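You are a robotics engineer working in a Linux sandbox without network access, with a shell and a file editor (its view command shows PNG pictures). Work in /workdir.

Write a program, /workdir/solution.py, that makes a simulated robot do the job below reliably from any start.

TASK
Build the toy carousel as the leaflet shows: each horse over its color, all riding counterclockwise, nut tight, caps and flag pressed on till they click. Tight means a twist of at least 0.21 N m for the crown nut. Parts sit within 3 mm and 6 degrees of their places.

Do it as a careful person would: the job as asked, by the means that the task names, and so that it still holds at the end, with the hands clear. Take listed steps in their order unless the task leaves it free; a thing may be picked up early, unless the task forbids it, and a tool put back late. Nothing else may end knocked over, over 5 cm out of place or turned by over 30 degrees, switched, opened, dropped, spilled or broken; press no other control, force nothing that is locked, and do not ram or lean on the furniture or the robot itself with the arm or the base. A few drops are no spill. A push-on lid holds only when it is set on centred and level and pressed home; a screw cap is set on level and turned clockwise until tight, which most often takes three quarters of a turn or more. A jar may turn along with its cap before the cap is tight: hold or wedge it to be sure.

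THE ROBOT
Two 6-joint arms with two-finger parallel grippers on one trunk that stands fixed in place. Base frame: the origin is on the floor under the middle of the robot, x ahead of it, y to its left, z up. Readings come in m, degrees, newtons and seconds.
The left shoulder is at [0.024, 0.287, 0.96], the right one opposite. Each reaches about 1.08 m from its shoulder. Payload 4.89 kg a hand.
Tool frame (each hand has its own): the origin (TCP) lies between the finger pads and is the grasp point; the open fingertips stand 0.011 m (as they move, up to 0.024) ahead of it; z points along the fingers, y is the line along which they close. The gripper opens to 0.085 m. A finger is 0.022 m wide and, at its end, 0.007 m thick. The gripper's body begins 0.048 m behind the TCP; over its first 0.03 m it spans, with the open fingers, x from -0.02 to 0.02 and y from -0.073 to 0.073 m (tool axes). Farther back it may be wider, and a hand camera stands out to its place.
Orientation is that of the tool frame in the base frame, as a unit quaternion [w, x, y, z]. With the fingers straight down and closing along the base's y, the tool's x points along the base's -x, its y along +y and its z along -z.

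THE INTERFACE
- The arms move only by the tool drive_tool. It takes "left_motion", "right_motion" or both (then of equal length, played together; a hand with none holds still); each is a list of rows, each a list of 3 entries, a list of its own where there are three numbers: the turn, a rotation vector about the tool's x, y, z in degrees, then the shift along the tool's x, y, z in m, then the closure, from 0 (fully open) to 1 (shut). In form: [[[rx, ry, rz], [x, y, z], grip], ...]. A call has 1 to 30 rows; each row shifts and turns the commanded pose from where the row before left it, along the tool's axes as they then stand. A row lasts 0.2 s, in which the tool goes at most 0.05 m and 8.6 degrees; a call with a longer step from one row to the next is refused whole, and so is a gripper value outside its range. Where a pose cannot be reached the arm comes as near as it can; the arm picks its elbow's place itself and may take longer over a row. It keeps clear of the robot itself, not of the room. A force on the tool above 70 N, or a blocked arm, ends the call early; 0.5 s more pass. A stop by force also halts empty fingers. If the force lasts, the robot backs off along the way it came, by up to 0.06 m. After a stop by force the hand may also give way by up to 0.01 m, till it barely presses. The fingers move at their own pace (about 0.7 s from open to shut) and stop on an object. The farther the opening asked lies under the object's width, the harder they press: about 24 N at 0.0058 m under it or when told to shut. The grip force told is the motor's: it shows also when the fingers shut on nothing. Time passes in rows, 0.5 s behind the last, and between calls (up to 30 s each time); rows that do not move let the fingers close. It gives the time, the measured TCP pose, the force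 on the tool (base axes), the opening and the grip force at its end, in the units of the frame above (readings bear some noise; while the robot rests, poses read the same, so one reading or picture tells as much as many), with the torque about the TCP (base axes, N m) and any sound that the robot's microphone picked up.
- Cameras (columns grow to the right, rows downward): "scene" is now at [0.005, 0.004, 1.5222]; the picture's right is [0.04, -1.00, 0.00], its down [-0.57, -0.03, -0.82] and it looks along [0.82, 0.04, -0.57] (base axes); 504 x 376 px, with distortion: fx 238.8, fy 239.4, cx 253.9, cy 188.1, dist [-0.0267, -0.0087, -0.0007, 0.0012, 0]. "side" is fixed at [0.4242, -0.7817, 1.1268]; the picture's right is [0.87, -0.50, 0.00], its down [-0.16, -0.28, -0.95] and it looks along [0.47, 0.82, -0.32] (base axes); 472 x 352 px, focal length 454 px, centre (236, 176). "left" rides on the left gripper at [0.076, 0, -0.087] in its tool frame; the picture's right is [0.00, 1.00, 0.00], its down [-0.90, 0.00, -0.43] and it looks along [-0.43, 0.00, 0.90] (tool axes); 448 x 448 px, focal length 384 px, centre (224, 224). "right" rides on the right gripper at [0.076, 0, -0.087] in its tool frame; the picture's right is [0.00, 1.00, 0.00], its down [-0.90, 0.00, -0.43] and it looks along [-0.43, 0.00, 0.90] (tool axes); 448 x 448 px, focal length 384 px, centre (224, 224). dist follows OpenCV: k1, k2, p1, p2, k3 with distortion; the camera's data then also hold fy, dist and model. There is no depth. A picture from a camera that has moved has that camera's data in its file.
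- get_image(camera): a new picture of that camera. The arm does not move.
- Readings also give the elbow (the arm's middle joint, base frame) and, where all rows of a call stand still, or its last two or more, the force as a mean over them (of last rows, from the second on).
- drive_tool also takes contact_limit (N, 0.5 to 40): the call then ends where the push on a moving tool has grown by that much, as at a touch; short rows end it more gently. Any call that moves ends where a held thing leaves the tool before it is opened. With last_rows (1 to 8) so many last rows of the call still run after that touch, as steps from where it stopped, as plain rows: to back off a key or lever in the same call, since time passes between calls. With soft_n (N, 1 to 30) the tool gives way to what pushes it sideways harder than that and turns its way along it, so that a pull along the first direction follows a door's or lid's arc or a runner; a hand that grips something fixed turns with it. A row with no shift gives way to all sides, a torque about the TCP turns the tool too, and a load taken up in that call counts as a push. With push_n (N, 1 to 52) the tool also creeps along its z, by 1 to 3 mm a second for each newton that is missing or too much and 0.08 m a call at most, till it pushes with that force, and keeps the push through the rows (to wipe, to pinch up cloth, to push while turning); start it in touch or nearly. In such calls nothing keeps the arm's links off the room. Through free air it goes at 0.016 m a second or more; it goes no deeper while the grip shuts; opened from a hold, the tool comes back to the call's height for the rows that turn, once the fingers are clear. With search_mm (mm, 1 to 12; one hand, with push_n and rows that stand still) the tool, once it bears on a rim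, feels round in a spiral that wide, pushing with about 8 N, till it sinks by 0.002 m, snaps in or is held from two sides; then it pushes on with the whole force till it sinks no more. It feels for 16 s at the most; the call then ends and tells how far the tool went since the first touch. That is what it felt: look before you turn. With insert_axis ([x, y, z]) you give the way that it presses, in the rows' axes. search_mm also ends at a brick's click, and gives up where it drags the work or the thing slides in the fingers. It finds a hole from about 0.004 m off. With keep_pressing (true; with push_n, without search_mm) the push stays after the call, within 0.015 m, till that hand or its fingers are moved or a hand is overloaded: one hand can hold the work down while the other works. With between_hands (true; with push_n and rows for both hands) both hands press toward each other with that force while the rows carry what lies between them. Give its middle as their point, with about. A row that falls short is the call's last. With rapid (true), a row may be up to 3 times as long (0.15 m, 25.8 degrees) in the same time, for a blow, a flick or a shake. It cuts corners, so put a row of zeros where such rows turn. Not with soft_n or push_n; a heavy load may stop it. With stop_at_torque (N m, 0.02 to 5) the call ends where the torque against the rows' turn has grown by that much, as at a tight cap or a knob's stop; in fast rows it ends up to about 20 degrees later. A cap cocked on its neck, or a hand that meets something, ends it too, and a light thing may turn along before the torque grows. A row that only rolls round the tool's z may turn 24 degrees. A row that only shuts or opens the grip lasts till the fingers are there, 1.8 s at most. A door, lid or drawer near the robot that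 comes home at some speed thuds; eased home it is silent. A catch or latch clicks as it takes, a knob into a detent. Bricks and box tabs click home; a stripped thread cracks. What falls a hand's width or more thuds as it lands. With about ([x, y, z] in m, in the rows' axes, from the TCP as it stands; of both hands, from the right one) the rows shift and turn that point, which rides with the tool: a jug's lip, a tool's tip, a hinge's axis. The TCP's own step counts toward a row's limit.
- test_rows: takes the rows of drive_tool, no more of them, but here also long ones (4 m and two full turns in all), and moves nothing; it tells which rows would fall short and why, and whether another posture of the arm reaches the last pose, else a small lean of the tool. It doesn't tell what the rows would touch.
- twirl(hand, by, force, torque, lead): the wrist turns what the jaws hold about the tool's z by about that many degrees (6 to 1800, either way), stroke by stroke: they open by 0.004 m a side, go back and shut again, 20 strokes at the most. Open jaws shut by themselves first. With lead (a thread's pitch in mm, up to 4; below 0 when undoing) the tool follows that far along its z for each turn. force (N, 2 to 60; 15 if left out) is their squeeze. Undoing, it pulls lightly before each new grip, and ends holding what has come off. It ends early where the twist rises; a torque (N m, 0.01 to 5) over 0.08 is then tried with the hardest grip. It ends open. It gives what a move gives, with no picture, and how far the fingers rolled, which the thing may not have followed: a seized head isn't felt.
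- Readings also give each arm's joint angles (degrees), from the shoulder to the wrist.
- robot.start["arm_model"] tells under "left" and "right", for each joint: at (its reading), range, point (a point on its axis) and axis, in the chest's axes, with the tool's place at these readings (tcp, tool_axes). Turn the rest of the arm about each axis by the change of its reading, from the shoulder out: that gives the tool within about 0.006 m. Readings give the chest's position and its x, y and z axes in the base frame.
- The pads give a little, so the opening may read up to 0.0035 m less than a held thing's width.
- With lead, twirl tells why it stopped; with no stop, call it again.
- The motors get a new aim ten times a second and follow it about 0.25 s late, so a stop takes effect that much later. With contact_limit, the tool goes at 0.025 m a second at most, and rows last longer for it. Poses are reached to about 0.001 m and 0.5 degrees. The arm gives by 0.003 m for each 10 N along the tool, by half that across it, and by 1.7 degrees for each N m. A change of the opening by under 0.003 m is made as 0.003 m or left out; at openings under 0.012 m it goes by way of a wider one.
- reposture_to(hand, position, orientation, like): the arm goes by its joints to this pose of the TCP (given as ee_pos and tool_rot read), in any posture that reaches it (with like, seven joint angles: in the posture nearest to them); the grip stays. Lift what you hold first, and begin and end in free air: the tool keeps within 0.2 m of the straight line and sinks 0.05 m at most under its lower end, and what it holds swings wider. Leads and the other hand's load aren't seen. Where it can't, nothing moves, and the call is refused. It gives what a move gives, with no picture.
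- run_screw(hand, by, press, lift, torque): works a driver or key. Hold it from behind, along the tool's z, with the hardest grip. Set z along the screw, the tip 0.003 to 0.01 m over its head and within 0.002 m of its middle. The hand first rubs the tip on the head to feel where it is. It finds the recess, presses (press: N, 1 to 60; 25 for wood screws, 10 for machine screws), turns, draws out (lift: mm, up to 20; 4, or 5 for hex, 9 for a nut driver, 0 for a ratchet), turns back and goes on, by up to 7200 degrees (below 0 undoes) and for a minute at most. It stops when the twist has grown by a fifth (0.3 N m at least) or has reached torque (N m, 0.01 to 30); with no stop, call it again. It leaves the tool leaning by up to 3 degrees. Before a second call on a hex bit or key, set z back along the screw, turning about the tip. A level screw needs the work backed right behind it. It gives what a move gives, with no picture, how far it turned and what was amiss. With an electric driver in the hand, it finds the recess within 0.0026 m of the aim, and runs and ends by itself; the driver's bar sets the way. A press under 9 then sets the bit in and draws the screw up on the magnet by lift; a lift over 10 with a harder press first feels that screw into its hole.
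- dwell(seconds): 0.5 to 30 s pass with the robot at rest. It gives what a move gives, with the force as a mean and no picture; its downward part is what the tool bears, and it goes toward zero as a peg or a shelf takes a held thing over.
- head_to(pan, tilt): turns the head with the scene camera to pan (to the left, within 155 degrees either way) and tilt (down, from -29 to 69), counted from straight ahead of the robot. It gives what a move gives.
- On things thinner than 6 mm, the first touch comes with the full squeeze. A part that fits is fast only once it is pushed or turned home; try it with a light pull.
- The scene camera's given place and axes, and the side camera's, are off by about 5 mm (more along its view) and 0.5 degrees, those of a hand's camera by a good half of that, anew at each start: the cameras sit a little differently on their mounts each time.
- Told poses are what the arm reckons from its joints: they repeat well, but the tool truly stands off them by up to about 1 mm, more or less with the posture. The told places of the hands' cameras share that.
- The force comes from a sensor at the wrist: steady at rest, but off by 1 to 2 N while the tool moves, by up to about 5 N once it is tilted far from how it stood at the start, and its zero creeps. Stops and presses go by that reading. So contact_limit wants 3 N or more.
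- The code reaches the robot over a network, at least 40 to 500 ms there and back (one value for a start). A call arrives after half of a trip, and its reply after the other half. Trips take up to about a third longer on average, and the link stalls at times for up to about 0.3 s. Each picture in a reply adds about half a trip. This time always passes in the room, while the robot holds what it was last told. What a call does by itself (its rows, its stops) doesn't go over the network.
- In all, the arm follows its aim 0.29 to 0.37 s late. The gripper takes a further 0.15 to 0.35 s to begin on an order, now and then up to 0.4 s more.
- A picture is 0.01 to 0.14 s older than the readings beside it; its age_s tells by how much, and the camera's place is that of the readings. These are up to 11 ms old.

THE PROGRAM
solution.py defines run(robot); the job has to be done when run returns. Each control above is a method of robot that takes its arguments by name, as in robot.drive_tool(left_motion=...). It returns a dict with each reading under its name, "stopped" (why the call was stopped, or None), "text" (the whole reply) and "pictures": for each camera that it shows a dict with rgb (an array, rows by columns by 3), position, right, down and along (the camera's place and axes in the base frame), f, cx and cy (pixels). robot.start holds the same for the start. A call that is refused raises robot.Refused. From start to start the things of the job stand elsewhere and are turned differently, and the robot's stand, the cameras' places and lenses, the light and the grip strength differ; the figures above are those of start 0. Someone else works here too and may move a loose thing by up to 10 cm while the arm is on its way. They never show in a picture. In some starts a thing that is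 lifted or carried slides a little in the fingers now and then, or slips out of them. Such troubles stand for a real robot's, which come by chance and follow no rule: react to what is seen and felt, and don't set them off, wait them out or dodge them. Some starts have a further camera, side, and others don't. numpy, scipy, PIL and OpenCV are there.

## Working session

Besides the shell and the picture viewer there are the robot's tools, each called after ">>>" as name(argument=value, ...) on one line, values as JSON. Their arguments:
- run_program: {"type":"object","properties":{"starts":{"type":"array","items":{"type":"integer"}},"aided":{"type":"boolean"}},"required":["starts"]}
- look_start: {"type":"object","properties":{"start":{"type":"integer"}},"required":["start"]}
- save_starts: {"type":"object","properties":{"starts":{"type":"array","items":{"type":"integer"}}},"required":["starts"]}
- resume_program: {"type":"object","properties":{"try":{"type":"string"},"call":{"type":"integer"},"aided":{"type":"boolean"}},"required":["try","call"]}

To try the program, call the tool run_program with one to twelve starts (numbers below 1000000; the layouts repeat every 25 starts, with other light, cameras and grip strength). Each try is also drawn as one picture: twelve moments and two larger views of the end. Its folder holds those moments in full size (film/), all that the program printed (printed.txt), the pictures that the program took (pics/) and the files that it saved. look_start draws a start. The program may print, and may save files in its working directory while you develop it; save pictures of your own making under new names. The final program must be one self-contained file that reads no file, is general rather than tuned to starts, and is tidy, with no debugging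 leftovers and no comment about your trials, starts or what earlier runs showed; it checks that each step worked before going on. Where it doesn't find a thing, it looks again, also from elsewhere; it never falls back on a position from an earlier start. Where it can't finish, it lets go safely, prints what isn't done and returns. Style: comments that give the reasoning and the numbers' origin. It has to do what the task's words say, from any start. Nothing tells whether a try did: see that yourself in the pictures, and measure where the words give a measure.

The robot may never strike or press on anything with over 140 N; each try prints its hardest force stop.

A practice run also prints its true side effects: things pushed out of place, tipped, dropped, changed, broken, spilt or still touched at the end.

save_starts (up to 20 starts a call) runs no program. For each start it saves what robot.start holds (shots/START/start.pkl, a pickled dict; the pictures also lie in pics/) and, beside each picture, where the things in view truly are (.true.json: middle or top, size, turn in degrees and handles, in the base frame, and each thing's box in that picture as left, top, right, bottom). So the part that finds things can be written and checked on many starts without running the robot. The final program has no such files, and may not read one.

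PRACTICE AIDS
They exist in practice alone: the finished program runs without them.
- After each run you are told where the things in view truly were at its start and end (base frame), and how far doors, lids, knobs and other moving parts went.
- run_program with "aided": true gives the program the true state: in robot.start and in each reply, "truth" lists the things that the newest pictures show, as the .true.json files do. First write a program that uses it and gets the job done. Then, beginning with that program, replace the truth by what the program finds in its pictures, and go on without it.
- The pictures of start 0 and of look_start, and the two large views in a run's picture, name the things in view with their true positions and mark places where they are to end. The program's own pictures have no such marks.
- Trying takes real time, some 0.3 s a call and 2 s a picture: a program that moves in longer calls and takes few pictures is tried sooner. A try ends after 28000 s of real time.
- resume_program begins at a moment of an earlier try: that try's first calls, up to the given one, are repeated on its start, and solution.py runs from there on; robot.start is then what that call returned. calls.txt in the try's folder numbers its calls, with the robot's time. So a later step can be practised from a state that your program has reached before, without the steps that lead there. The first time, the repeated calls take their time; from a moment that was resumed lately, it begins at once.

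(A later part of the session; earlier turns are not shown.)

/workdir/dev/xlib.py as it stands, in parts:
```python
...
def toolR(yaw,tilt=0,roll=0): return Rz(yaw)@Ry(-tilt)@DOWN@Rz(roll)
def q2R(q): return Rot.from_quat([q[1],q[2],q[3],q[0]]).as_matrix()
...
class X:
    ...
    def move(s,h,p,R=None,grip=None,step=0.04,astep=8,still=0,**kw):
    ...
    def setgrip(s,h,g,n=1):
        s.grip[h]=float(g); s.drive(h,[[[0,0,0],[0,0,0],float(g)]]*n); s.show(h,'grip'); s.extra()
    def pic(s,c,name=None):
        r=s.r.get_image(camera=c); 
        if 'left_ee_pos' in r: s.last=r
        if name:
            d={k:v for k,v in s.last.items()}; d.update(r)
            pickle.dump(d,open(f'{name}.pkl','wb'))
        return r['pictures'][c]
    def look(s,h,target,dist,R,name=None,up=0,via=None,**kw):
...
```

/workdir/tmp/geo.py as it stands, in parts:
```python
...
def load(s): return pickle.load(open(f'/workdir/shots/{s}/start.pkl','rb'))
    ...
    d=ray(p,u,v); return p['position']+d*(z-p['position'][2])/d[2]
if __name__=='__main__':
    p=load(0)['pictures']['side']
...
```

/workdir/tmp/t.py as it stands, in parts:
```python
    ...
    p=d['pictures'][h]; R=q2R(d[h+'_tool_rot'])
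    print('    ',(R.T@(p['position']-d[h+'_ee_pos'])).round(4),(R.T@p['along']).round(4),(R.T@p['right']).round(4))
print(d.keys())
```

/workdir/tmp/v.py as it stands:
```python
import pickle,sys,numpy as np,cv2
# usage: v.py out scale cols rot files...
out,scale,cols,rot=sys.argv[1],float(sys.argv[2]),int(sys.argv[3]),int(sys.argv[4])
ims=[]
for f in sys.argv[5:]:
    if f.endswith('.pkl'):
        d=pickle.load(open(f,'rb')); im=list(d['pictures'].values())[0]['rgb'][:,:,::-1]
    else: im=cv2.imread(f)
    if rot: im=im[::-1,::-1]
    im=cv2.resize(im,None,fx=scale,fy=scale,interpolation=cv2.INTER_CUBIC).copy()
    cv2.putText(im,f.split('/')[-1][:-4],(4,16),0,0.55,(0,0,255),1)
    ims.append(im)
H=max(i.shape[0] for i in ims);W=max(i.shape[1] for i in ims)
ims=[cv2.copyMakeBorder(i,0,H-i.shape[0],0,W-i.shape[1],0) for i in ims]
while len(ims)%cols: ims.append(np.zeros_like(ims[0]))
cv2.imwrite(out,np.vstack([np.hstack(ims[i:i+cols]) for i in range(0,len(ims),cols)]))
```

View /workdir/tmp/a.png

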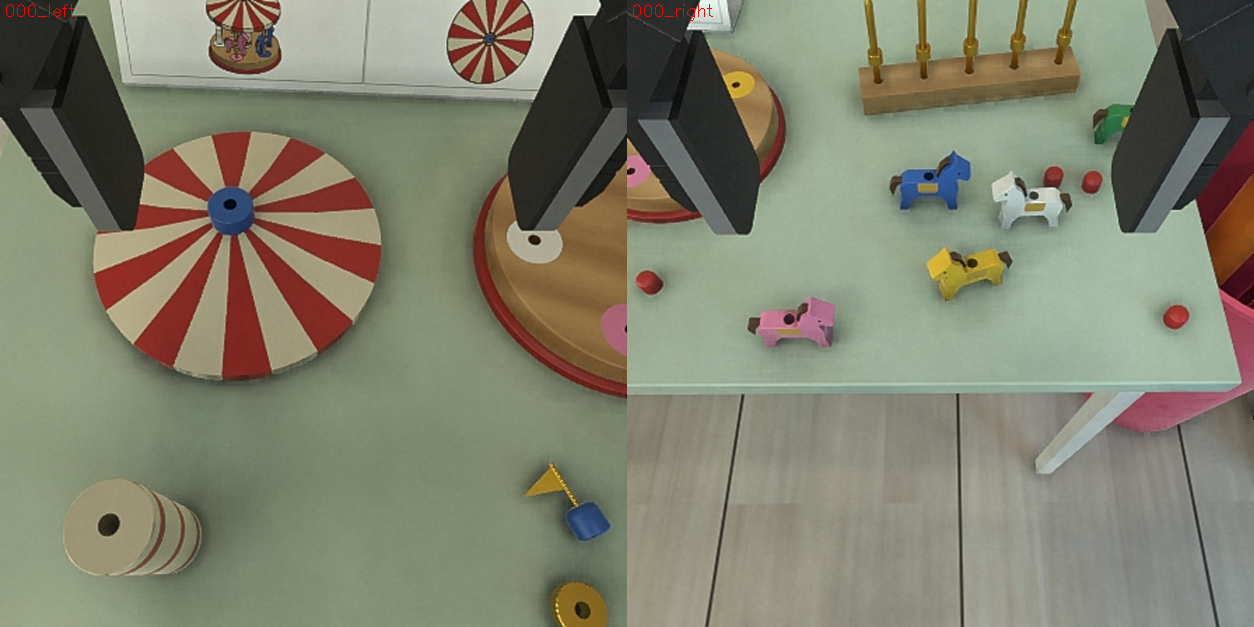

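```bash
cd /workdir; cat > dev/e2.py <<'E'
def run(robot):
    x=X(robot)
    D=np.array([0.849,0.065,0.77])
    x.move('right',[0.55,-0.4,1.08],toolR(0))
    for i,(yaw,tilt,dist) in enumerate([(0,0,0.32),(-50,0,0.32),(-100,0,0.33),(50,0,0.33),(-20,25,0.28),(-70,25,0.28),(20,25,0.3),(-20,0,0.42)]):
        x.look('left',D,dist,toolR(yaw,tilt),f'deckL{i}',up=3,via=1.03)
    x.look('left',D+[0,0,0.15],0.15,toolR(-20,50),'rodL0',up=3,via=1.03)
    x.look('left',D+[0,0,0.15],0.15,toolR(-60,50),'rodL1',up=3,via=1.03)
    x.look('left',D+[-0.06,0,0.0],0.2,toolR(-40,45),'deckLow',up=0,via=1.03)
    x.look('left',[0.625,0.142,0.745],0.15,toolR(0,0),'nut0',via=1.0)
    x.look('left',[0.625,0.142,0.745],0.15,toolR(0,45),'nut1',up=3)
    x.look('left',[0.675,0.135,0.745],0.15,toolR(0,0),'flag0',via=0.9)
    x.look('left',[0.675,0.135,0.745],0.16,toolR(-60,0),'flag1',via=0.9)
    x.look('left',[0.675,0.135,0.745],0.17,toolR(-60,40),'flag2',up=3)
    x.look('left',[0.675,0.135,0.745],0.18,toolR(30,35),'flag3',up=3,via=0.9)
    x.look('left',[0.66,0.375,0.8],0.2,toolR(0,0),'col0',via=1.0)
    x.look('left',[0.66,0.375,0.8],0.2,toolR(0,50),'col1',up=3,via=1.0)
    x.look('left',[0.86,0.345,0.79],0.2,toolR(0,0),'can0',via=1.0)
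    x.look('left',[0.86,0.345,0.78],0.26,toolR(25,48),'can1',up=3,via=1.0)
    x.look('left',[0.86,0.345,0.79],0.17,toolR(-60,25),'can2',up=3,via=1.0)
    x.move('left',[0.55,0.35,1.05],toolR(0))
    x.move('left',[0.68,0.25,0.9],toolR(0)); x.pic('left','fingL0')
    for g in (0.3,0.6,0.8,1.0):
        x.setgrip('left',g); x.pic('left',f'fingL{int(g*10)}')
    x.setgrip('left',0)
    x.move('left',[0.55,0.4,1.05],toolR(0))
    for i,(yaw,tilt,dist) in enumerate([(0,10,0.32),(50,10,0.32),(100,0,0.33),(-40,0,0.36),(20,25,0.28),(70,25,0.28),(-20,25,0.3),(20,10,0.42)]):
        x.look('right',D,dist,toolR(yaw,tilt),f'deckR{i}',up=3,via=1.03)
    H=[0.624,-0.081,0.775]
    x.look('right',H,0.17,toolR(0,0),'horse0',via=1.0)
    x.look('right',H,0.16,toolR(0,58),'horse1',up=3,via=0.95)
    x.look('right',H,0.17,toolR(90,0),'horse2',via=0.95)
    x.look('right',H,0.17,toolR(-90,0),'horse3',via=0.95)
    x.look('right',H,0.17,toolR(45,30),'horse4',via=0.95)
    x.look('right',[0.639,-0.402,0.748],0.14,toolR(0,0),'cap0',via=0.95)
    x.look('right',[0.639,-0.402,0.748],0.14,toolR(0,52),'cap1',up=3)
    x.look('right',[0.917,-0.232,0.81],0.17,toolR(8,25),'rack0',via=1.0,up=3)
    x.look('right',[0.904,-0.137,0.82],0.19,toolR(8,50),'rack1',via=1.0,up=3)
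    x.look('right',[0.917,-0.232,0.78],0.3,toolR(60,0),'rack2',via=1.0,up=3)
    # the right gripper as the left camera sees it
    G=np.array([0.55,-0.15,1.0])
    x.move('right',[0.6,-0.2,1.05],toolR(0))
    x.move('left',[0.55,0.35,1.1],toolR(-90,30))
    x.look('left',G+[0,0,0.09],0.36,toolR(-90,65),None,up=3)
    for yaw in (0,-90,90):
        for g in (0,0.6,1):
            x.move('right',G,toolR(yaw),grip=g,still=5); x.pic('left',f'grip_{yaw}_{int(g*10)}')
    x.move('right',G,toolR(0),grip=0)
    x.pic('side','side0')
E
cat dev/xlib.py dev/e2.py > solution.py
```

```text
(no output)
```

>>> run_program(starts=[20], aided=true)

```text
start 20: the program ran to its end; ended at 262 s after 184 calls; force stops 0; side effects: none; picture: runs/005_start20/film.png
truly, at the start (base frame, m): carousel deck middle [0.849, 0.065, 0.843], turned -108.0 degrees; center column middle [0.66, 0.375, 0.792], turned 107.0 degrees; horse pole middle [0.904, -0.137, 0.799], turned -172.0 degrees; carousel horse middle [0.624, -0.081, 0.772], turned -90.0 degrees; horse pole middle [0.91, -0.184, 0.799], turned -172.0 degrees; carousel horse middle [0.765, -0.191, 0.772], turned -90.0 degrees; horse pole middle [0.917, -0.232, 0.799], turned -172.0 degrees; carousel horse middle [0.674, -0.226, 0.772], turned 109.0 degrees; horse pole middle [0.924, -0.279, 0.799], turned -172.0 degrees; carousel horse middle [0.844, -0.389, 0.772], turned -96.0 degrees; horse pole middle [0.931, -0.327, 0.799], turned -172.0 degrees; carousel horse middle [0.744, -0.283, 0.772], turned 93.0 degrees; striped canopy middle [0.86, 0.345, 0.768], turned -165.0 degrees; pole cap middle [0.639, -0.402, 0.748], turned -64.0 degrees; pole cap middle [0.784, -0.348, 0.748], turned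 161.0 degrees; pole cap middle [0.675, 0.057, 0.748], turned 68.0 degrees
truly, at the end (base frame, m): carousel deck middle [0.849, 0.065, 0.843], turned -108.0 degrees; center column middle [0.66, 0.375, 0.792], turned 107.0 degrees; horse pole middle [0.904, -0.137, 0.799], turned -172.0 degrees; carousel horse middle [0.624, -0.081, 0.772], turned -90.0 degrees; horse pole middle [0.91, -0.184, 0.799], turned -172.0 degrees; carousel horse middle [0.765, -0.191, 0.772], turned -90.0 degrees; horse pole middle [0.917, -0.232, 0.799], turned -172.0 degrees; carousel horse middle [0.674, -0.226, 0.772], turned 109.0 degrees; horse pole middle [0.924, -0.279, 0.799], turned -172.0 degrees; carousel horse middle [0.844, -0.389, 0.772], turned -96.0 degrees; horse pole middle [0.931, -0.327, 0.799], turned -172.0 degrees; carousel horse middle [0.744, -0.283, 0.772], turned 93.0 degrees; striped canopy middle [0.891, 0.413, 0.768], turned -165.0 degrees; pole cap middle [0.639, -0.402, 0.748], turned -64.0 degrees; pole cap middle [0.784, -0.348, 0.748], turned 161.0 degrees; pole cap middle [0.675, 0.057, 0.748], turned 68.0 degrees
f=0.0 j=[14.9, 10.2, 0.0, 100.1, 110.3, 89.7, 14.9] stopped=None
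move right to [ 0.55 -0.15  1.  ] err [ 0.2  0.2 -0.1] ang 0.34
 t=239.2 pos=[0.5502, -0.1498, 0.9999] F=[-1.2, -0.1, 0.3] T=[0.0, -0.18, 0.01] w=0.034 ff=0.0 j=[15.1, 10.4, 0.0, 99.9, 110.2, 90.2, 15.1] stopped=None
move right to [ 0.55 -0.15  1.  ] err [ 0.2  0.1 -0.1] ang 0.23
 t=241.3 pos=[0.5502, -0.1499, 0.9999] F=[-0.3, -0.6, 0.3] T=[0.08, -0.05, 0.01] w=0.0 ff=23.0 j=[14.9, 10.2, 0.0, 100.1, 110.4, 89.8, 14.9] stopped=None
move right to [ 0.55 -0.15  1.  ] err [0.2 0.1 0. ] ang 0.23
 t=245.7 pos=[0.5502, -0.1499, 1.0] F=[-0.5, -0.8, -0.3] T=[0.1, -0.07, 0.02] w=0.0851 ff=0.1 j=[15.0, 10.2, 0.0, 100.2, 110.6, 90.0, 105.2] stopped=None
move right to [ 0.55 -0.15  1.  ] err [-0.5  0.1  0.2] ang 0.36
 t=247.9 pos=[0.5495, -0.1499, 1.0002] F=[-0.4, -0.6, -0.2] T=[0.07, -0.07, 0.01] w=0.0344 ff=0.1 j=[15.0, 10.2, 0.0, 100.1, 110.1, 89.9, 104.7] stopped=None
move right to [ 0.55 -0.15  1.  ] err [0.4 0.1 0. ] ang 0.23
 t=250.1 pos=[0.5504, -0.1499, 1.0] F=[-0.4, -0.2, -0.3] T=[0.0, -0.05, 0.01] w=0.0 ff=20.6 j=[15.0, 10.3, 0.0, 99.9, 110.1, 89.9, 105.1] stopped=None
move right to [ 0.55 -0.15  1.  ] err [ 0.3 -2.   0.1] ang 109.45
 t=253.1 pos=[0.5503, -0.152, 1.0001] F=[-0.4, 0.4, -0.1] T=[-0.06, -0.05, 0.01] w=0.0851 ff=0.2 j=[14.7, 10.1, 0.0, 100.2, 110.4, 89.8, 175.3] stopped=None
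   | right hand out of reach, approached as far as the arm can: row 10 (row 10: joint 6 at its end (1 is at the shoulder); short by 0.001 m and 8.0 degrees)
move right to [ 0.55 -0.15  1.  ] err [ 1.2 -2.6  0.1] ang 109.45
 t=254.9 pos=[0.5512, -0.1526, 1.0001] F=[-0.6, 0.0, 0.2] T=[-0.02, -0.08, 0.0] w=0.0344 ff=0.0 j=[14.6, 10.2, 0.0, 100.1, 110.3, 89.8, 175.2] stopped=None
   | right hand out of reach, approached as far as the arm can: row 1 (row 1: joint 6 at its end (1 is at the shoulder); short by 0.001 m and 8.0 degrees)
move right to [ 0.55 -0.15  1.  ] err [ 1.4 -3.8 -0.1] ang 108.89
 t=256.7 pos=[0.5514, -0.1538, 0.9999] F=[-0.4, -0.5, 0.4] T=[0.08, -0.06, 0.0] w=0.0 ff=20.8 j=[14.3, 10.0, 0.0, 100.4, 110.5, 89.3, 175.3] stopped=None
   | right hand out of reach, approached as far as the arm can: row 1 (row 1: joint 6 at its end (1 is at the shoulder); short by 0.001 m and 8.0 degrees)
move right to [ 0.55 -0.15  1.  ] err [-0.4  0.3 -0.1] ang 0.28
 t=261.9 pos=[0.5496, -0.1497, 0.9999] F=[-0.8, -0.4, 0.0] T=[0.05, -0.12, 0.0] w=0.0847 ff=0.0 j=[15.1, 10.3, 0.0, 100.0, 110.1, 90.1, 15.0] stopped=None
```

```bash
cd /workdir; R=runs/005_start20; grep -c . $R/printed.txt; grep skip $R/printed.txt; python3 tmp/v.py tmp/a.png 1.05 4 1 $R/{rodL0,deckLow,nut1,flag1,flag2,flag3,col1,can0,can1,horse1,cap1,rack1}.pkl;  python3 tmp/v.py tmp/b.png 1.3 3 1 $R/grip_{0_0,0_6,0_10,-90_0,-90_6,-90_10}.pkl; python3 - <<'E'
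import pickle,glob
for n in 'col0 col1 can0 can1 can2'.split():
    try:
        d=pickle.load(open(f'/workdir/runs/005_start20/{n}.pkl','rb')); print(n,d['time_s'],[t['centre'] for t in d['truth'] if 'canopy' in t['name']])
    except Exception as e: print(e)
E
```

```text
260
skip deckR2 None
skip deckR3 None
col0 94.4 [[0.86, 0.345, 0.768]]
col1 99.7 [[0.86, 0.345, 0.768]]
can0 105.0 [[0.86, 0.345, 0.768]]
can1 110.5 [[0.86, 0.345, 0.768]]
can2 117.1 [[0.885, 0.401, 0.768]]
```

View /workdir/tmp/a.png

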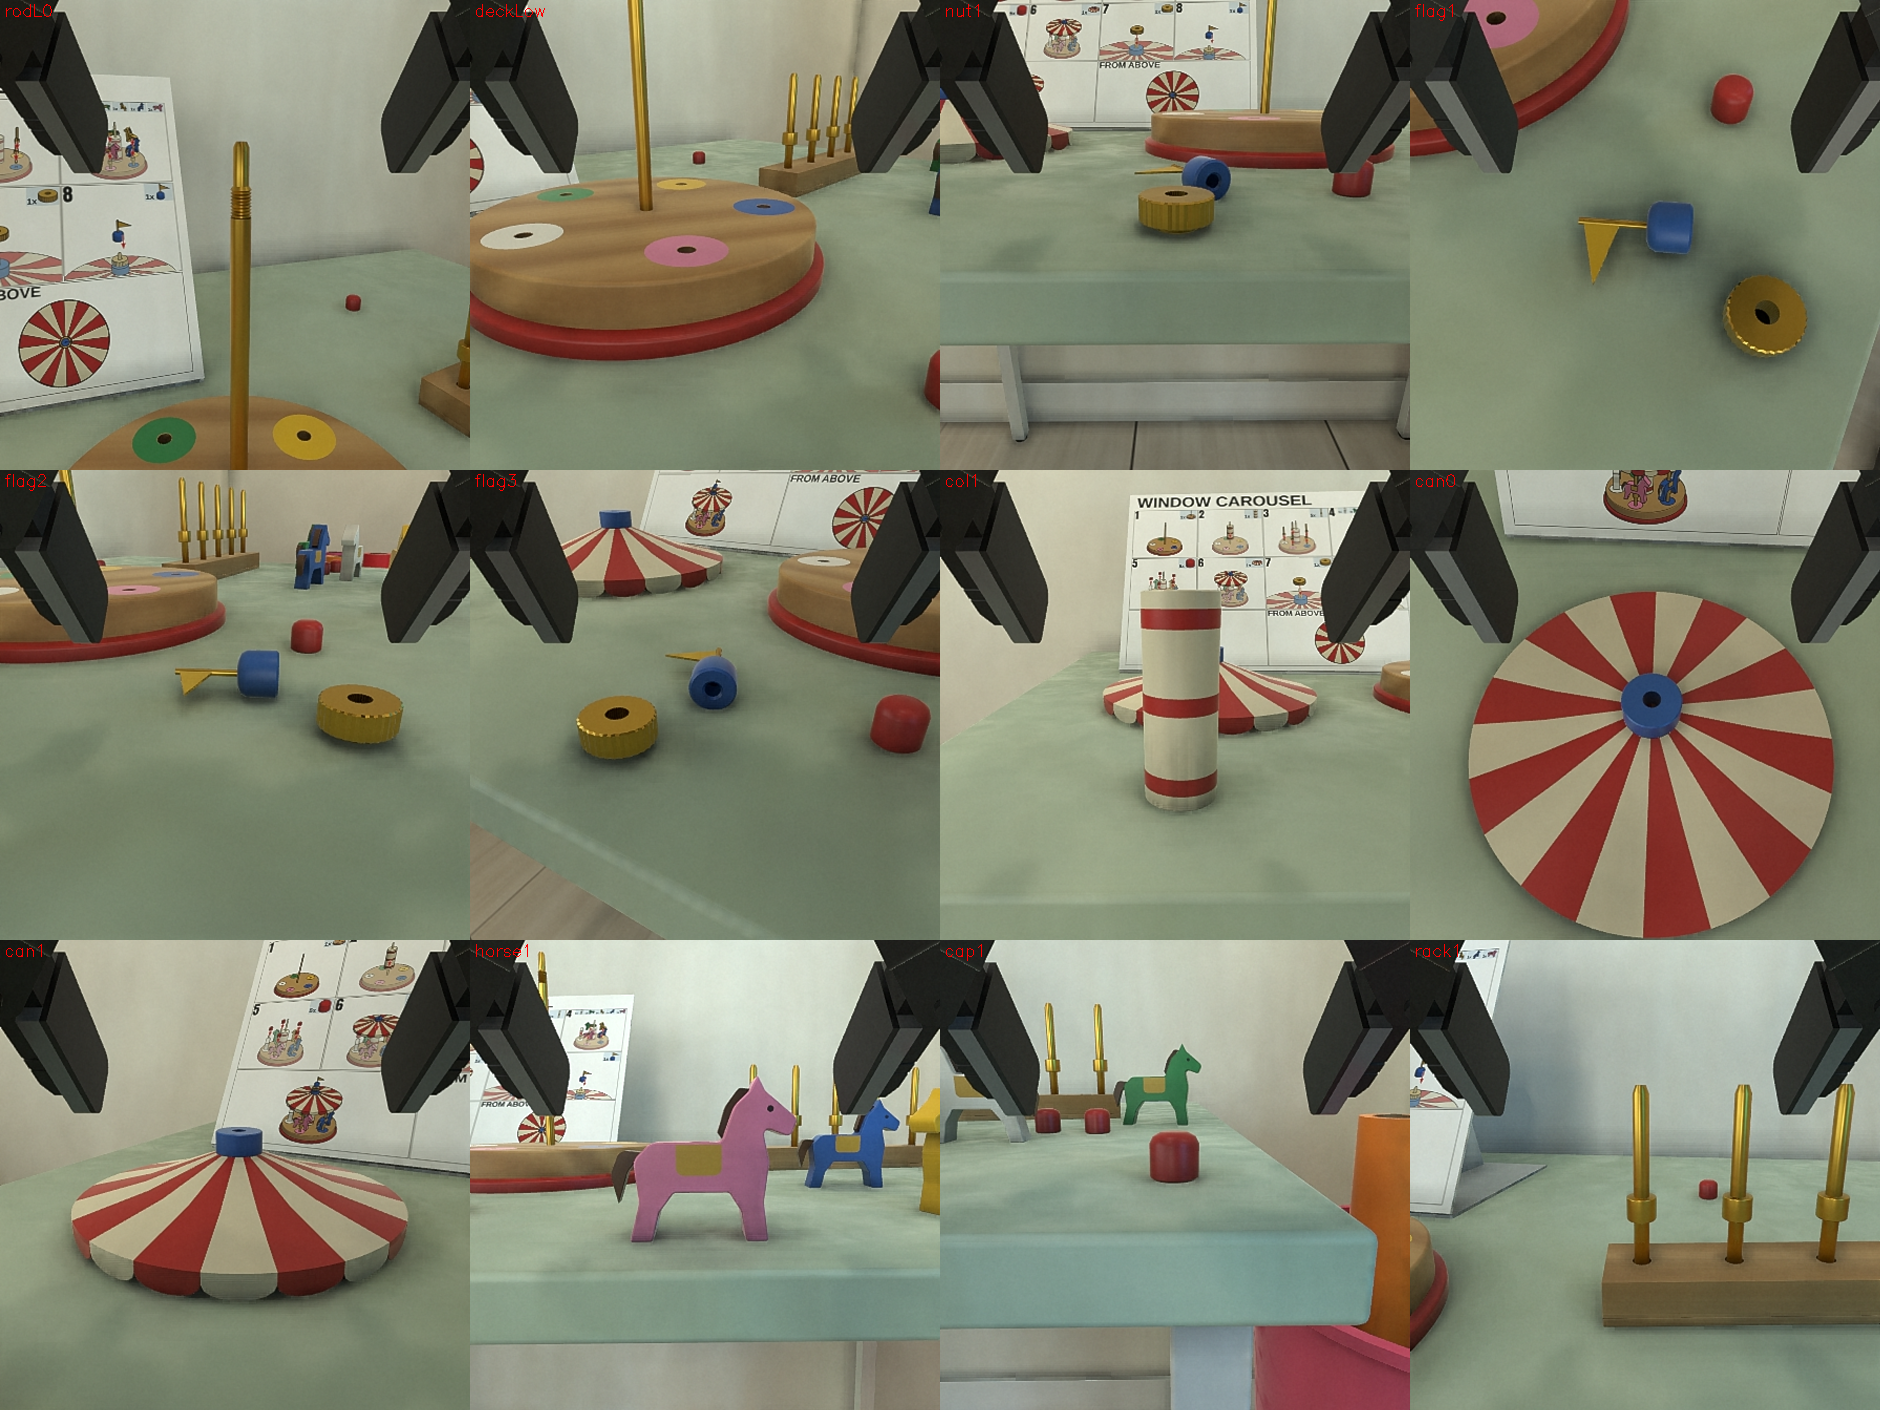

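View /workdir/tmp/b.png

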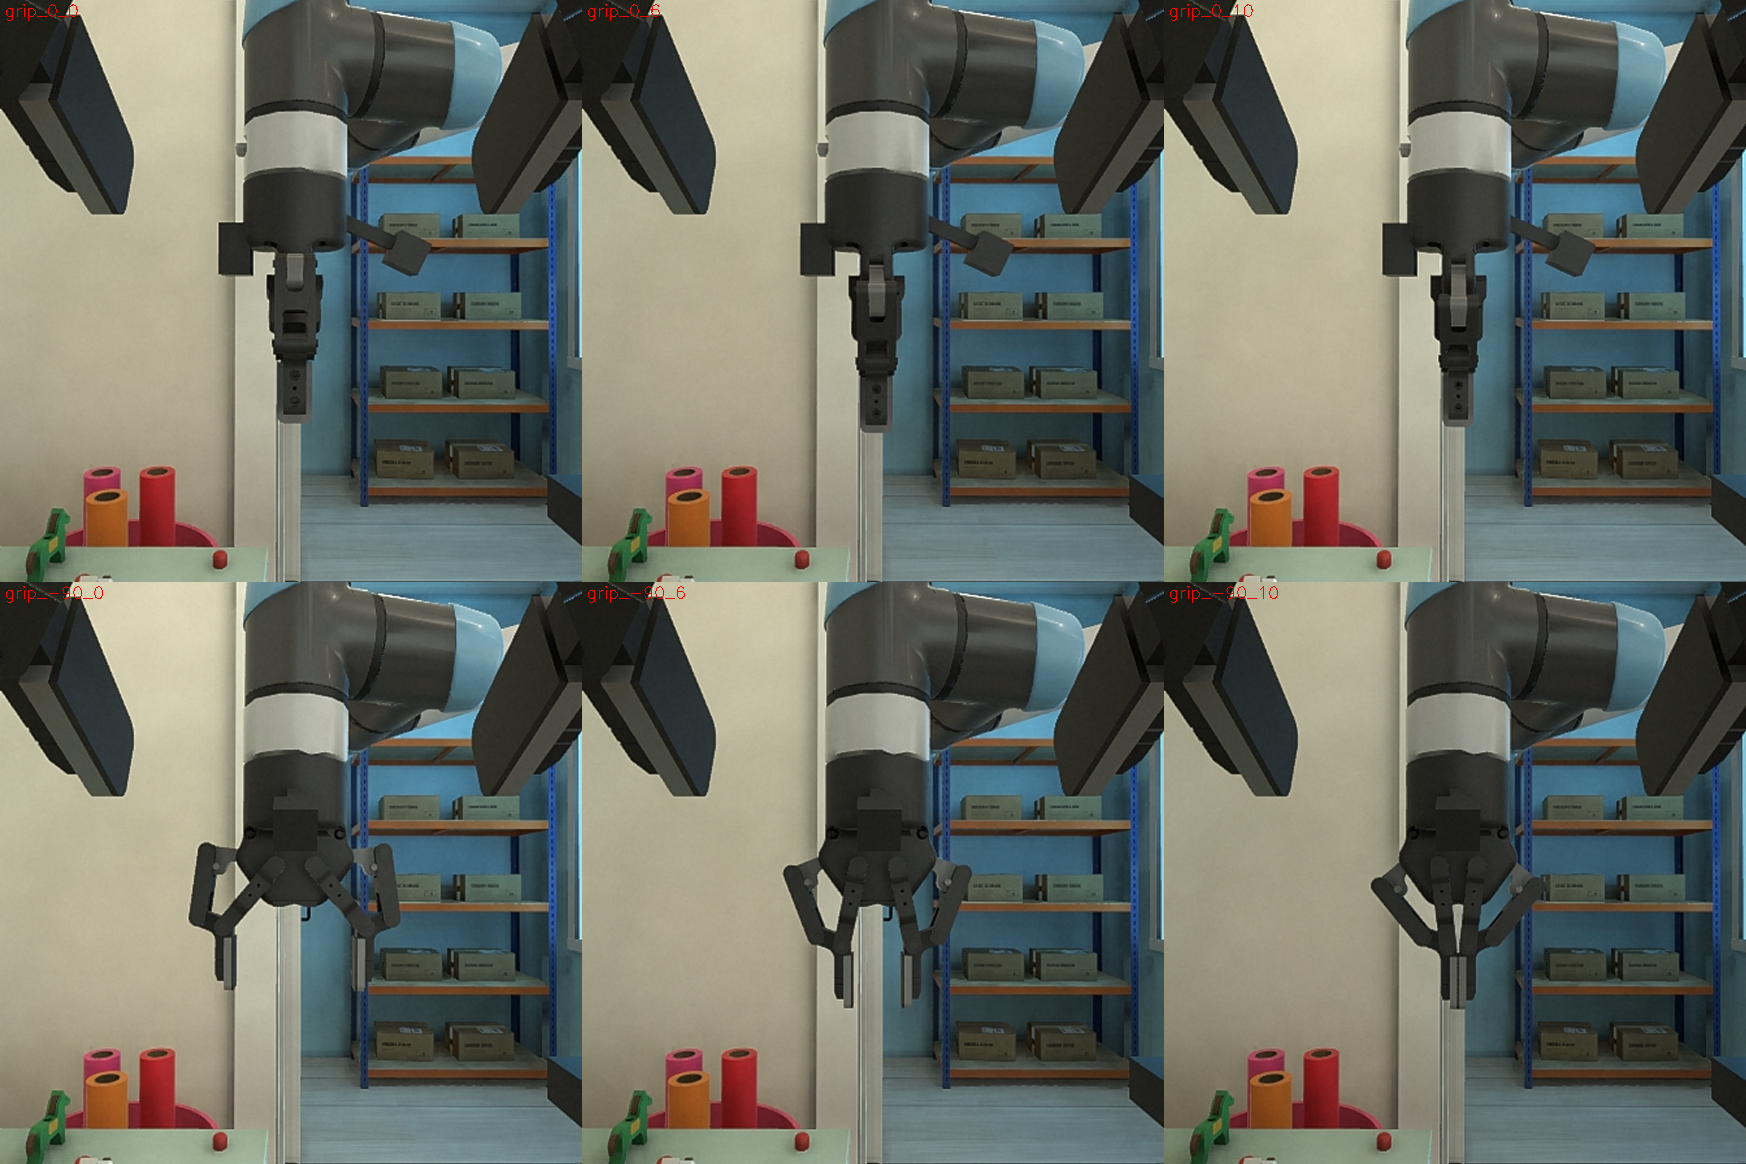

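```bash
cd /workdir; cat > tmp/ba.py <<'E'
import sys,glob,pickle,cv2,numpy as np
sys.path.insert(0,'dev')
from xlib import *
from scipy.optimize import least_squares
from scipy import ndimage as ni
def cam(d):
    h=list(d['pictures'])[0]; p=d['pictures'][h]
    R=np.stack([p['right'],p['down'],p['along']],1); u,_,vt=np.linalg.svd(R)
    return p['rgb'],u@vt,np.array(p['position'])
def proj(R,C,P,f=384.2,c=223.5):
    q=(P-C)@R; return q[...,:2]/q[...,2:]*f+c
def corr(R,C,m): return R@Rot.from_rotvec(m[:3]).as_matrix(),C+R@m[3:6]
def ring(c,r,n=48):
    a=np.arange(n)*2*np.pi/n; return np.stack([c[0]+r*np.cos(a),c[1]+r*np.sin(a),c[2]+0*a],1)
def discs(g):
    return [np.array([g[0]+g[4]*np.cos(g[3]+k*2*np.pi/5),g[1]+g[4]*np.sin(g[3]+k*2*np.pi/5),g[2]]) for k in range(5)]
def edges(im,uv,n,rng):
    t=np.arange(-rng,rng+.01,0.25); pts=uv[:,None]+t[None,:,None]*n[:,None]
    pr=cv2.remap(im,pts[...,0].astype(np.float32),pts[...,1].astype(np.float32),cv2.INTER_CUBIC)
    g=np.linalg.norm(ni.gaussian_filter1d(pr,3,axis=1,order=1),axis=2)*4
    k=g[:,2:-2].argmax(1)+2; i=np.arange(len(k)); a,b,c=g[i,k-1],g[i,k],g[i,k+1]
    off=t[k]+0.25*0.5*(a-c)/np.minimum(a-2*b+c,-1e-6)
    return uv+off[:,None]*n,(b>6)&(k>2)&(k<len(t)-3)&(pr.max(2).min(1)>55)&(np.abs(uv-224).max(1)<215)
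if __name__=='__main__':
  out={}
  for h,pat in(('left','deckL*'),('right','deckR*')):
    V=[cam(pickle.load(open(f,'rb'))) for f in sorted(glob.glob(f'runs/005_start20/{pat}.pkl'))]
    x=np.r_[np.zeros(6),0.849,0.065,0.772,np.radians(-108),0.072,0.020,384.2]
    # coarse start from the pink disc
    best=None
    im,R,C=V[0]; f=im.astype(float); m=(f[...,0]>f[...,1]*1.25)&(f[...,2]>f[...,1]*1.05)&(f[...,2]>90)
    k,l,st,c=cv2.connectedComponentsWithStats(m.astype(np.uint8)); 
    for i in np.argsort(-st[1:,4])[:2]+1:
        d=R@np.r_[(c[i]-223.5)/384.2,1]; P=C+d*(0.772-C[2])/d[2]
        if np.hypot(*(P[:2]-x[6:8]))<0.1: x[9]=np.arctan2(*(P[:2]-x[6:8])[::-1]); print('pink',np.hypot(*(P[:2]-x[6:8])),np.degrees(x[9]),st[i,4])
    for it,rng in enumerate([12,9,6,4,3,2.5,2.5]):
        obs=[]
        for im,R,C in V:
            R2,C2=corr(R,C,x[:6]); P=np.vstack([ring(c,x[11]) for c in discs(x[6:11])]); uv=proj(R2,C2,P,x[12])
            n=proj(R2,C2,np.vstack([ring(c,x[11]+.001) for c in discs(x[6:11])]),x[12])-uv
            u3=uv.reshape(5,48,2); t=(np.roll(u3,-1,1)-np.roll(u3,1,1)).reshape(-1,2); nn=np.stack([t[:,1],-t[:,0]],1); nn/=np.linalg.norm(nn,axis=1)[:,None]
            e,ok=edges(im.astype(np.float32),uv,nn,rng); obs.append((e,nn,ok))
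        def res(x,split=False):
            P=np.vstack([ring(c,x[11]) for c in discs(x[6:11])]); o=[]
            for (im,R,C),(e,nn,ok) in zip(V,obs):
                o.append((((proj(*corr(R,C,x[:6]),P,x[12])-e)*nn).sum(1))[ok])
            return o if split else np.concatenate(o+[[(x[12]-384.2)*(100 if len(sys.argv)<2 else 0.01)]])
        x=least_squares(res,x,loss='cauchy',f_scale=max(0.3,rng/6),x_scale='jac').x
    print(h,'rot',np.degrees(x[:3]).round(2),'t',(x[3:6]*1000).round(2),'deck',x[6:9].round(4),np.degrees(x[9]).round(2),x[10:].round(5))
    print([ (len(r),np.median(np.abs(r)).round(2)) for r in res(x,True)])
    out[h]=x[:6]
  if len(sys.argv)<2: pickle.dump(out,open('tmp/m20.pkl','wb'))
E
python3 tmp/ba.py; python3 tmp/ba.py f
```

```text
pink 0.07254111159719295 164.48082385504625 1641
left rot [-0.01  0.05 -0.06] t [ 2.7   0.85 -2.64] deck [0.8491 0.0655 0.7712] 162.19 [7.2060000e-02 1.8950000e-02 3.8419991e+02]
[(240, np.float64(0.14)), (232, np.float64(0.12)), (240, np.float64(0.14)), (240, np.float64(0.14)), (240, np.float64(0.13)), (237, np.float64(0.18)), (233, np.float64(0.17)), (240, np.float64(0.15)), (240, np.float64(0.15))]
pink 0.07384254871907815 161.9376310443303 1631
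right rot [ 0.12 -0.26  0.22] t [-0.04  0.61 -6.31] deck [0.8487 0.0652 0.7692] 162.09 [7.194e-02 1.892e-02 3.842e+02]
[(240, np.float64(0.13)), (240, np.float64(0.13)), (232, np.float64(0.1)), (240, np.float64(0.13)), (240, np.float64(0.13)), (235, np.float64(0.11))]
pink 0.07254111159719295 164.48082385504625 1641
left rot [ 0.01  0.07 -0.06] t [ 2.61  0.93 -2.11] deck [0.8491 0.0655 0.7713] 162.2 [7.227000e-02 1.900000e-02 3.822421e+02]
[(240, np.float64(0.13)), (232, np.float64(0.12)), (240, np.float64(0.14)), (240, np.float64(0.15)), (240, np.float64(0.11)), (238, np.float64(0.16)), (233, np.float64(0.17)), (240, np.float64(0.15)), (240, np.float64(0.15))]
pink 0.07384254871907815 161.9376310443303 1631
right rot [ 0.12 -0.26  0.22] t [-0.03  0.61 -6.31] deck [0.8487 0.0652 0.7692] 162.09 [7.1950000e-02 1.8920000e-02 3.8416198e+02]
[(240, np.float64(0.14)), (240, np.float64(0.13)), (232, np.float64(0.1)), (240, np.float64(0.13)), (240, np.float64(0.13)), (234, np.float64(0.11))]
```

```bash
cd /workdir; cat > tmp/t.py <<'E'
import sys; sys.path.insert(0,'tmp')
from ba import *
M=pickle.load(open('tmp/m20.pkl','rb'))
ims=[]
for n,h,dz in(('fingL0','left',-0.0012),('cap0','right',0.0008),('fingL6','left',-0.0012),('fingL10','left',-0.0012)):
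    d=pickle.load(open(f'runs/005_start20/{n}.pkl','rb')); im,R,C=cam(d)
    Rt=q2R(d[h+'_tool_rot']); pt=np.array(d[h+'_ee_pos'])
    R2,C2=corr(R,C,M[h]); C2=C2-Rt[:,2]*dz
    w=d[h+'_gripper_width']/2; print(n,w*2,Rt.T@(C2-pt))
    S=3; big=cv2.resize((255*(im[::1,::1,::-1]/255.)**0.6).astype(np.uint8),None,fx=S,fy=S,interpolation=cv2.INTER_CUBIC)
    tip=0.011 if w>0.04 else 0.022 if w>0.01 else 0.024
    for s in(-1,1):
        for x in(-.011,.011):
            for y in(w,w+0.0075):
                for z in(tip,tip-0.0375):
                    u=(proj(R2,C2,pt+Rt@[x,s*y,z])+.5)*S-.5
                    cv2.circle(big,(int(u[0]),int(u[1])),2,(0,0,255),-1)
    ims.append(big[260*S:] if w>0.04 else big[230*S:,112*S:336*S])
cv2.imwrite('tmp/a.png',np.vstack([ims[0],ims[1],np.hstack(ims[2:])]))
E
python3 tmp/t.py
```

```text
fingL0 0.0851 [ 0.07742604  0.00264018 -0.08834448]
cap0 0.0851 [ 0.07858784 -0.00019414 -0.09301402]
fingL6 0.0344 [ 0.07735163  0.00284215 -0.08869644]
fingL10 0.0 [ 0.0773515   0.00284217 -0.08869644]
```

View /workdir/tmp/a.png

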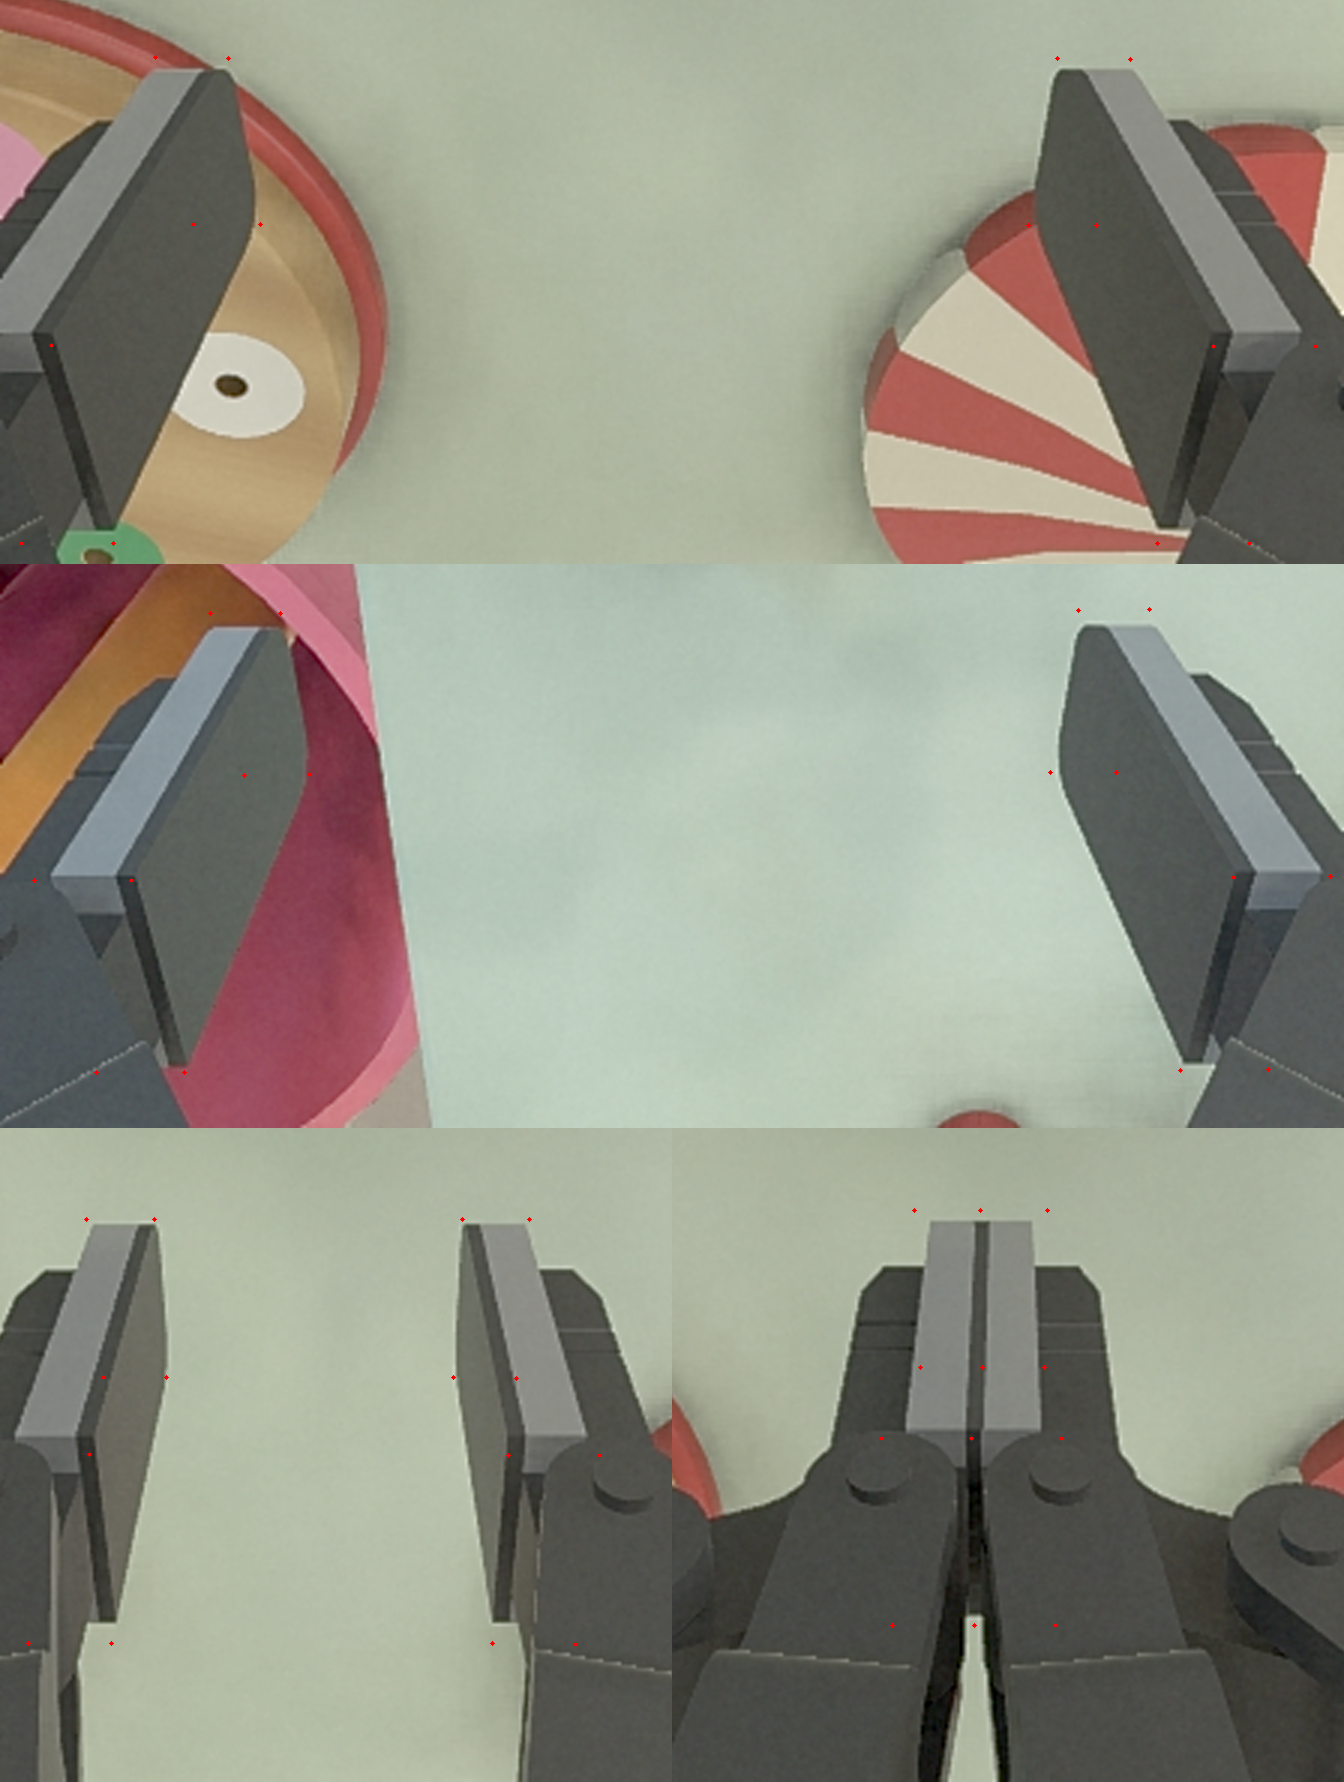

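```bash
cd /workdir; cat > tmp/rect.py <<'E'
import sys; sys.path.insert(0,'tmp')
from ba import *
M=pickle.load(open('tmp/m20.pkl','rb')); DZ={'left':-0.0012,'right':0.0008}
def view(n,run='005_start20'):
    d=pickle.load(open(f'runs/{run}/{n}.pkl','rb')); im,R,C=cam(d); h=list(d['pictures'])[0]
    R2,C2=corr(R,C,M[h]); return im,R2,C2-q2R(d[h+'_tool_rot'])[:,2]*DZ[h]
def rect(n,O,U,W,ur,wr,S=10,step=5,gam=0.75):
    im,R,C=view(n); O=np.array(O,float)
    if U is None: d=O-C; U=np.array([d[1],-d[0],0]); U/=np.linalg.norm(U)
    u=np.arange(ur[0],ur[1],1/S); w=np.arange(wr[1],wr[0],-1/S)
    P=O+u[None,:,None]*np.array(U)/1000+w[:,None,None]*np.array(W)/1000
    uv=proj(R,C,P).astype(np.float32)
    o=cv2.remap((255*(im[:,:,::-1]/255.)**gam).astype(np.uint8),uv[...,0],uv[...,1],cv2.INTER_CUBIC); g=o.copy()
    for a in range(-300,300,step):
        x=int(round((a-ur[0])*S)); y=int(round((wr[1]-a)*S))
        cv2.line(g,(x,0),(x,9999),(0,0,0),1); cv2.line(g,(0,y),(9999,y),(0,0,0),1)
    o=cv2.addWeighted(o,.75,g,.25,0)
    for a in range(-300,300,step*2):
        x=int(round((a-ur[0])*S)); y=int(round((wr[1]-a)*S))
        cv2.putText(o,str(a),(x-8,o.shape[0]-4),0,0.45,(255,0,0),1); cv2.putText(o,str(a),(0,y+4),0,0.45,(255,0,0),1)
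    return o
def hs(ims):
    H=max(i.shape[0] for i in ims); return np.hstack([cv2.copyMakeBorder(i,0,H-i.shape[0],0,4,0) for i in ims])
def vs(ims):
    W=max(i.shape[1] for i in ims); return np.vstack([cv2.copyMakeBorder(i,0,4,0,W-i.shape[1],0) for i in ims])
Z=[0,0,1]
if __name__=='__main__':
    a=rect('horse1',[0.624-0.008,-0.081,0.74],[0,-1,0],Z,(-45,45),(-4,70),S=12)
    b=rect('horse0',[0.624,-0.081,0.779],[0,-1,0],[1,0,0],(-45,45),(-15,15),S=12)
    c=rect('rack1',[0.904,-0.137,0.74],None,Z,(-16,16),(15,120),S=12)
    d=rect('rodL0',[0.849,0.0653,0.74],None,Z,(-16,16),(110,215),S=12)
    cv2.imwrite('tmp/a.png',hs([vs([a,b]),c,d]))
E
python3 tmp/rect.py
```

```text
(no output)
```

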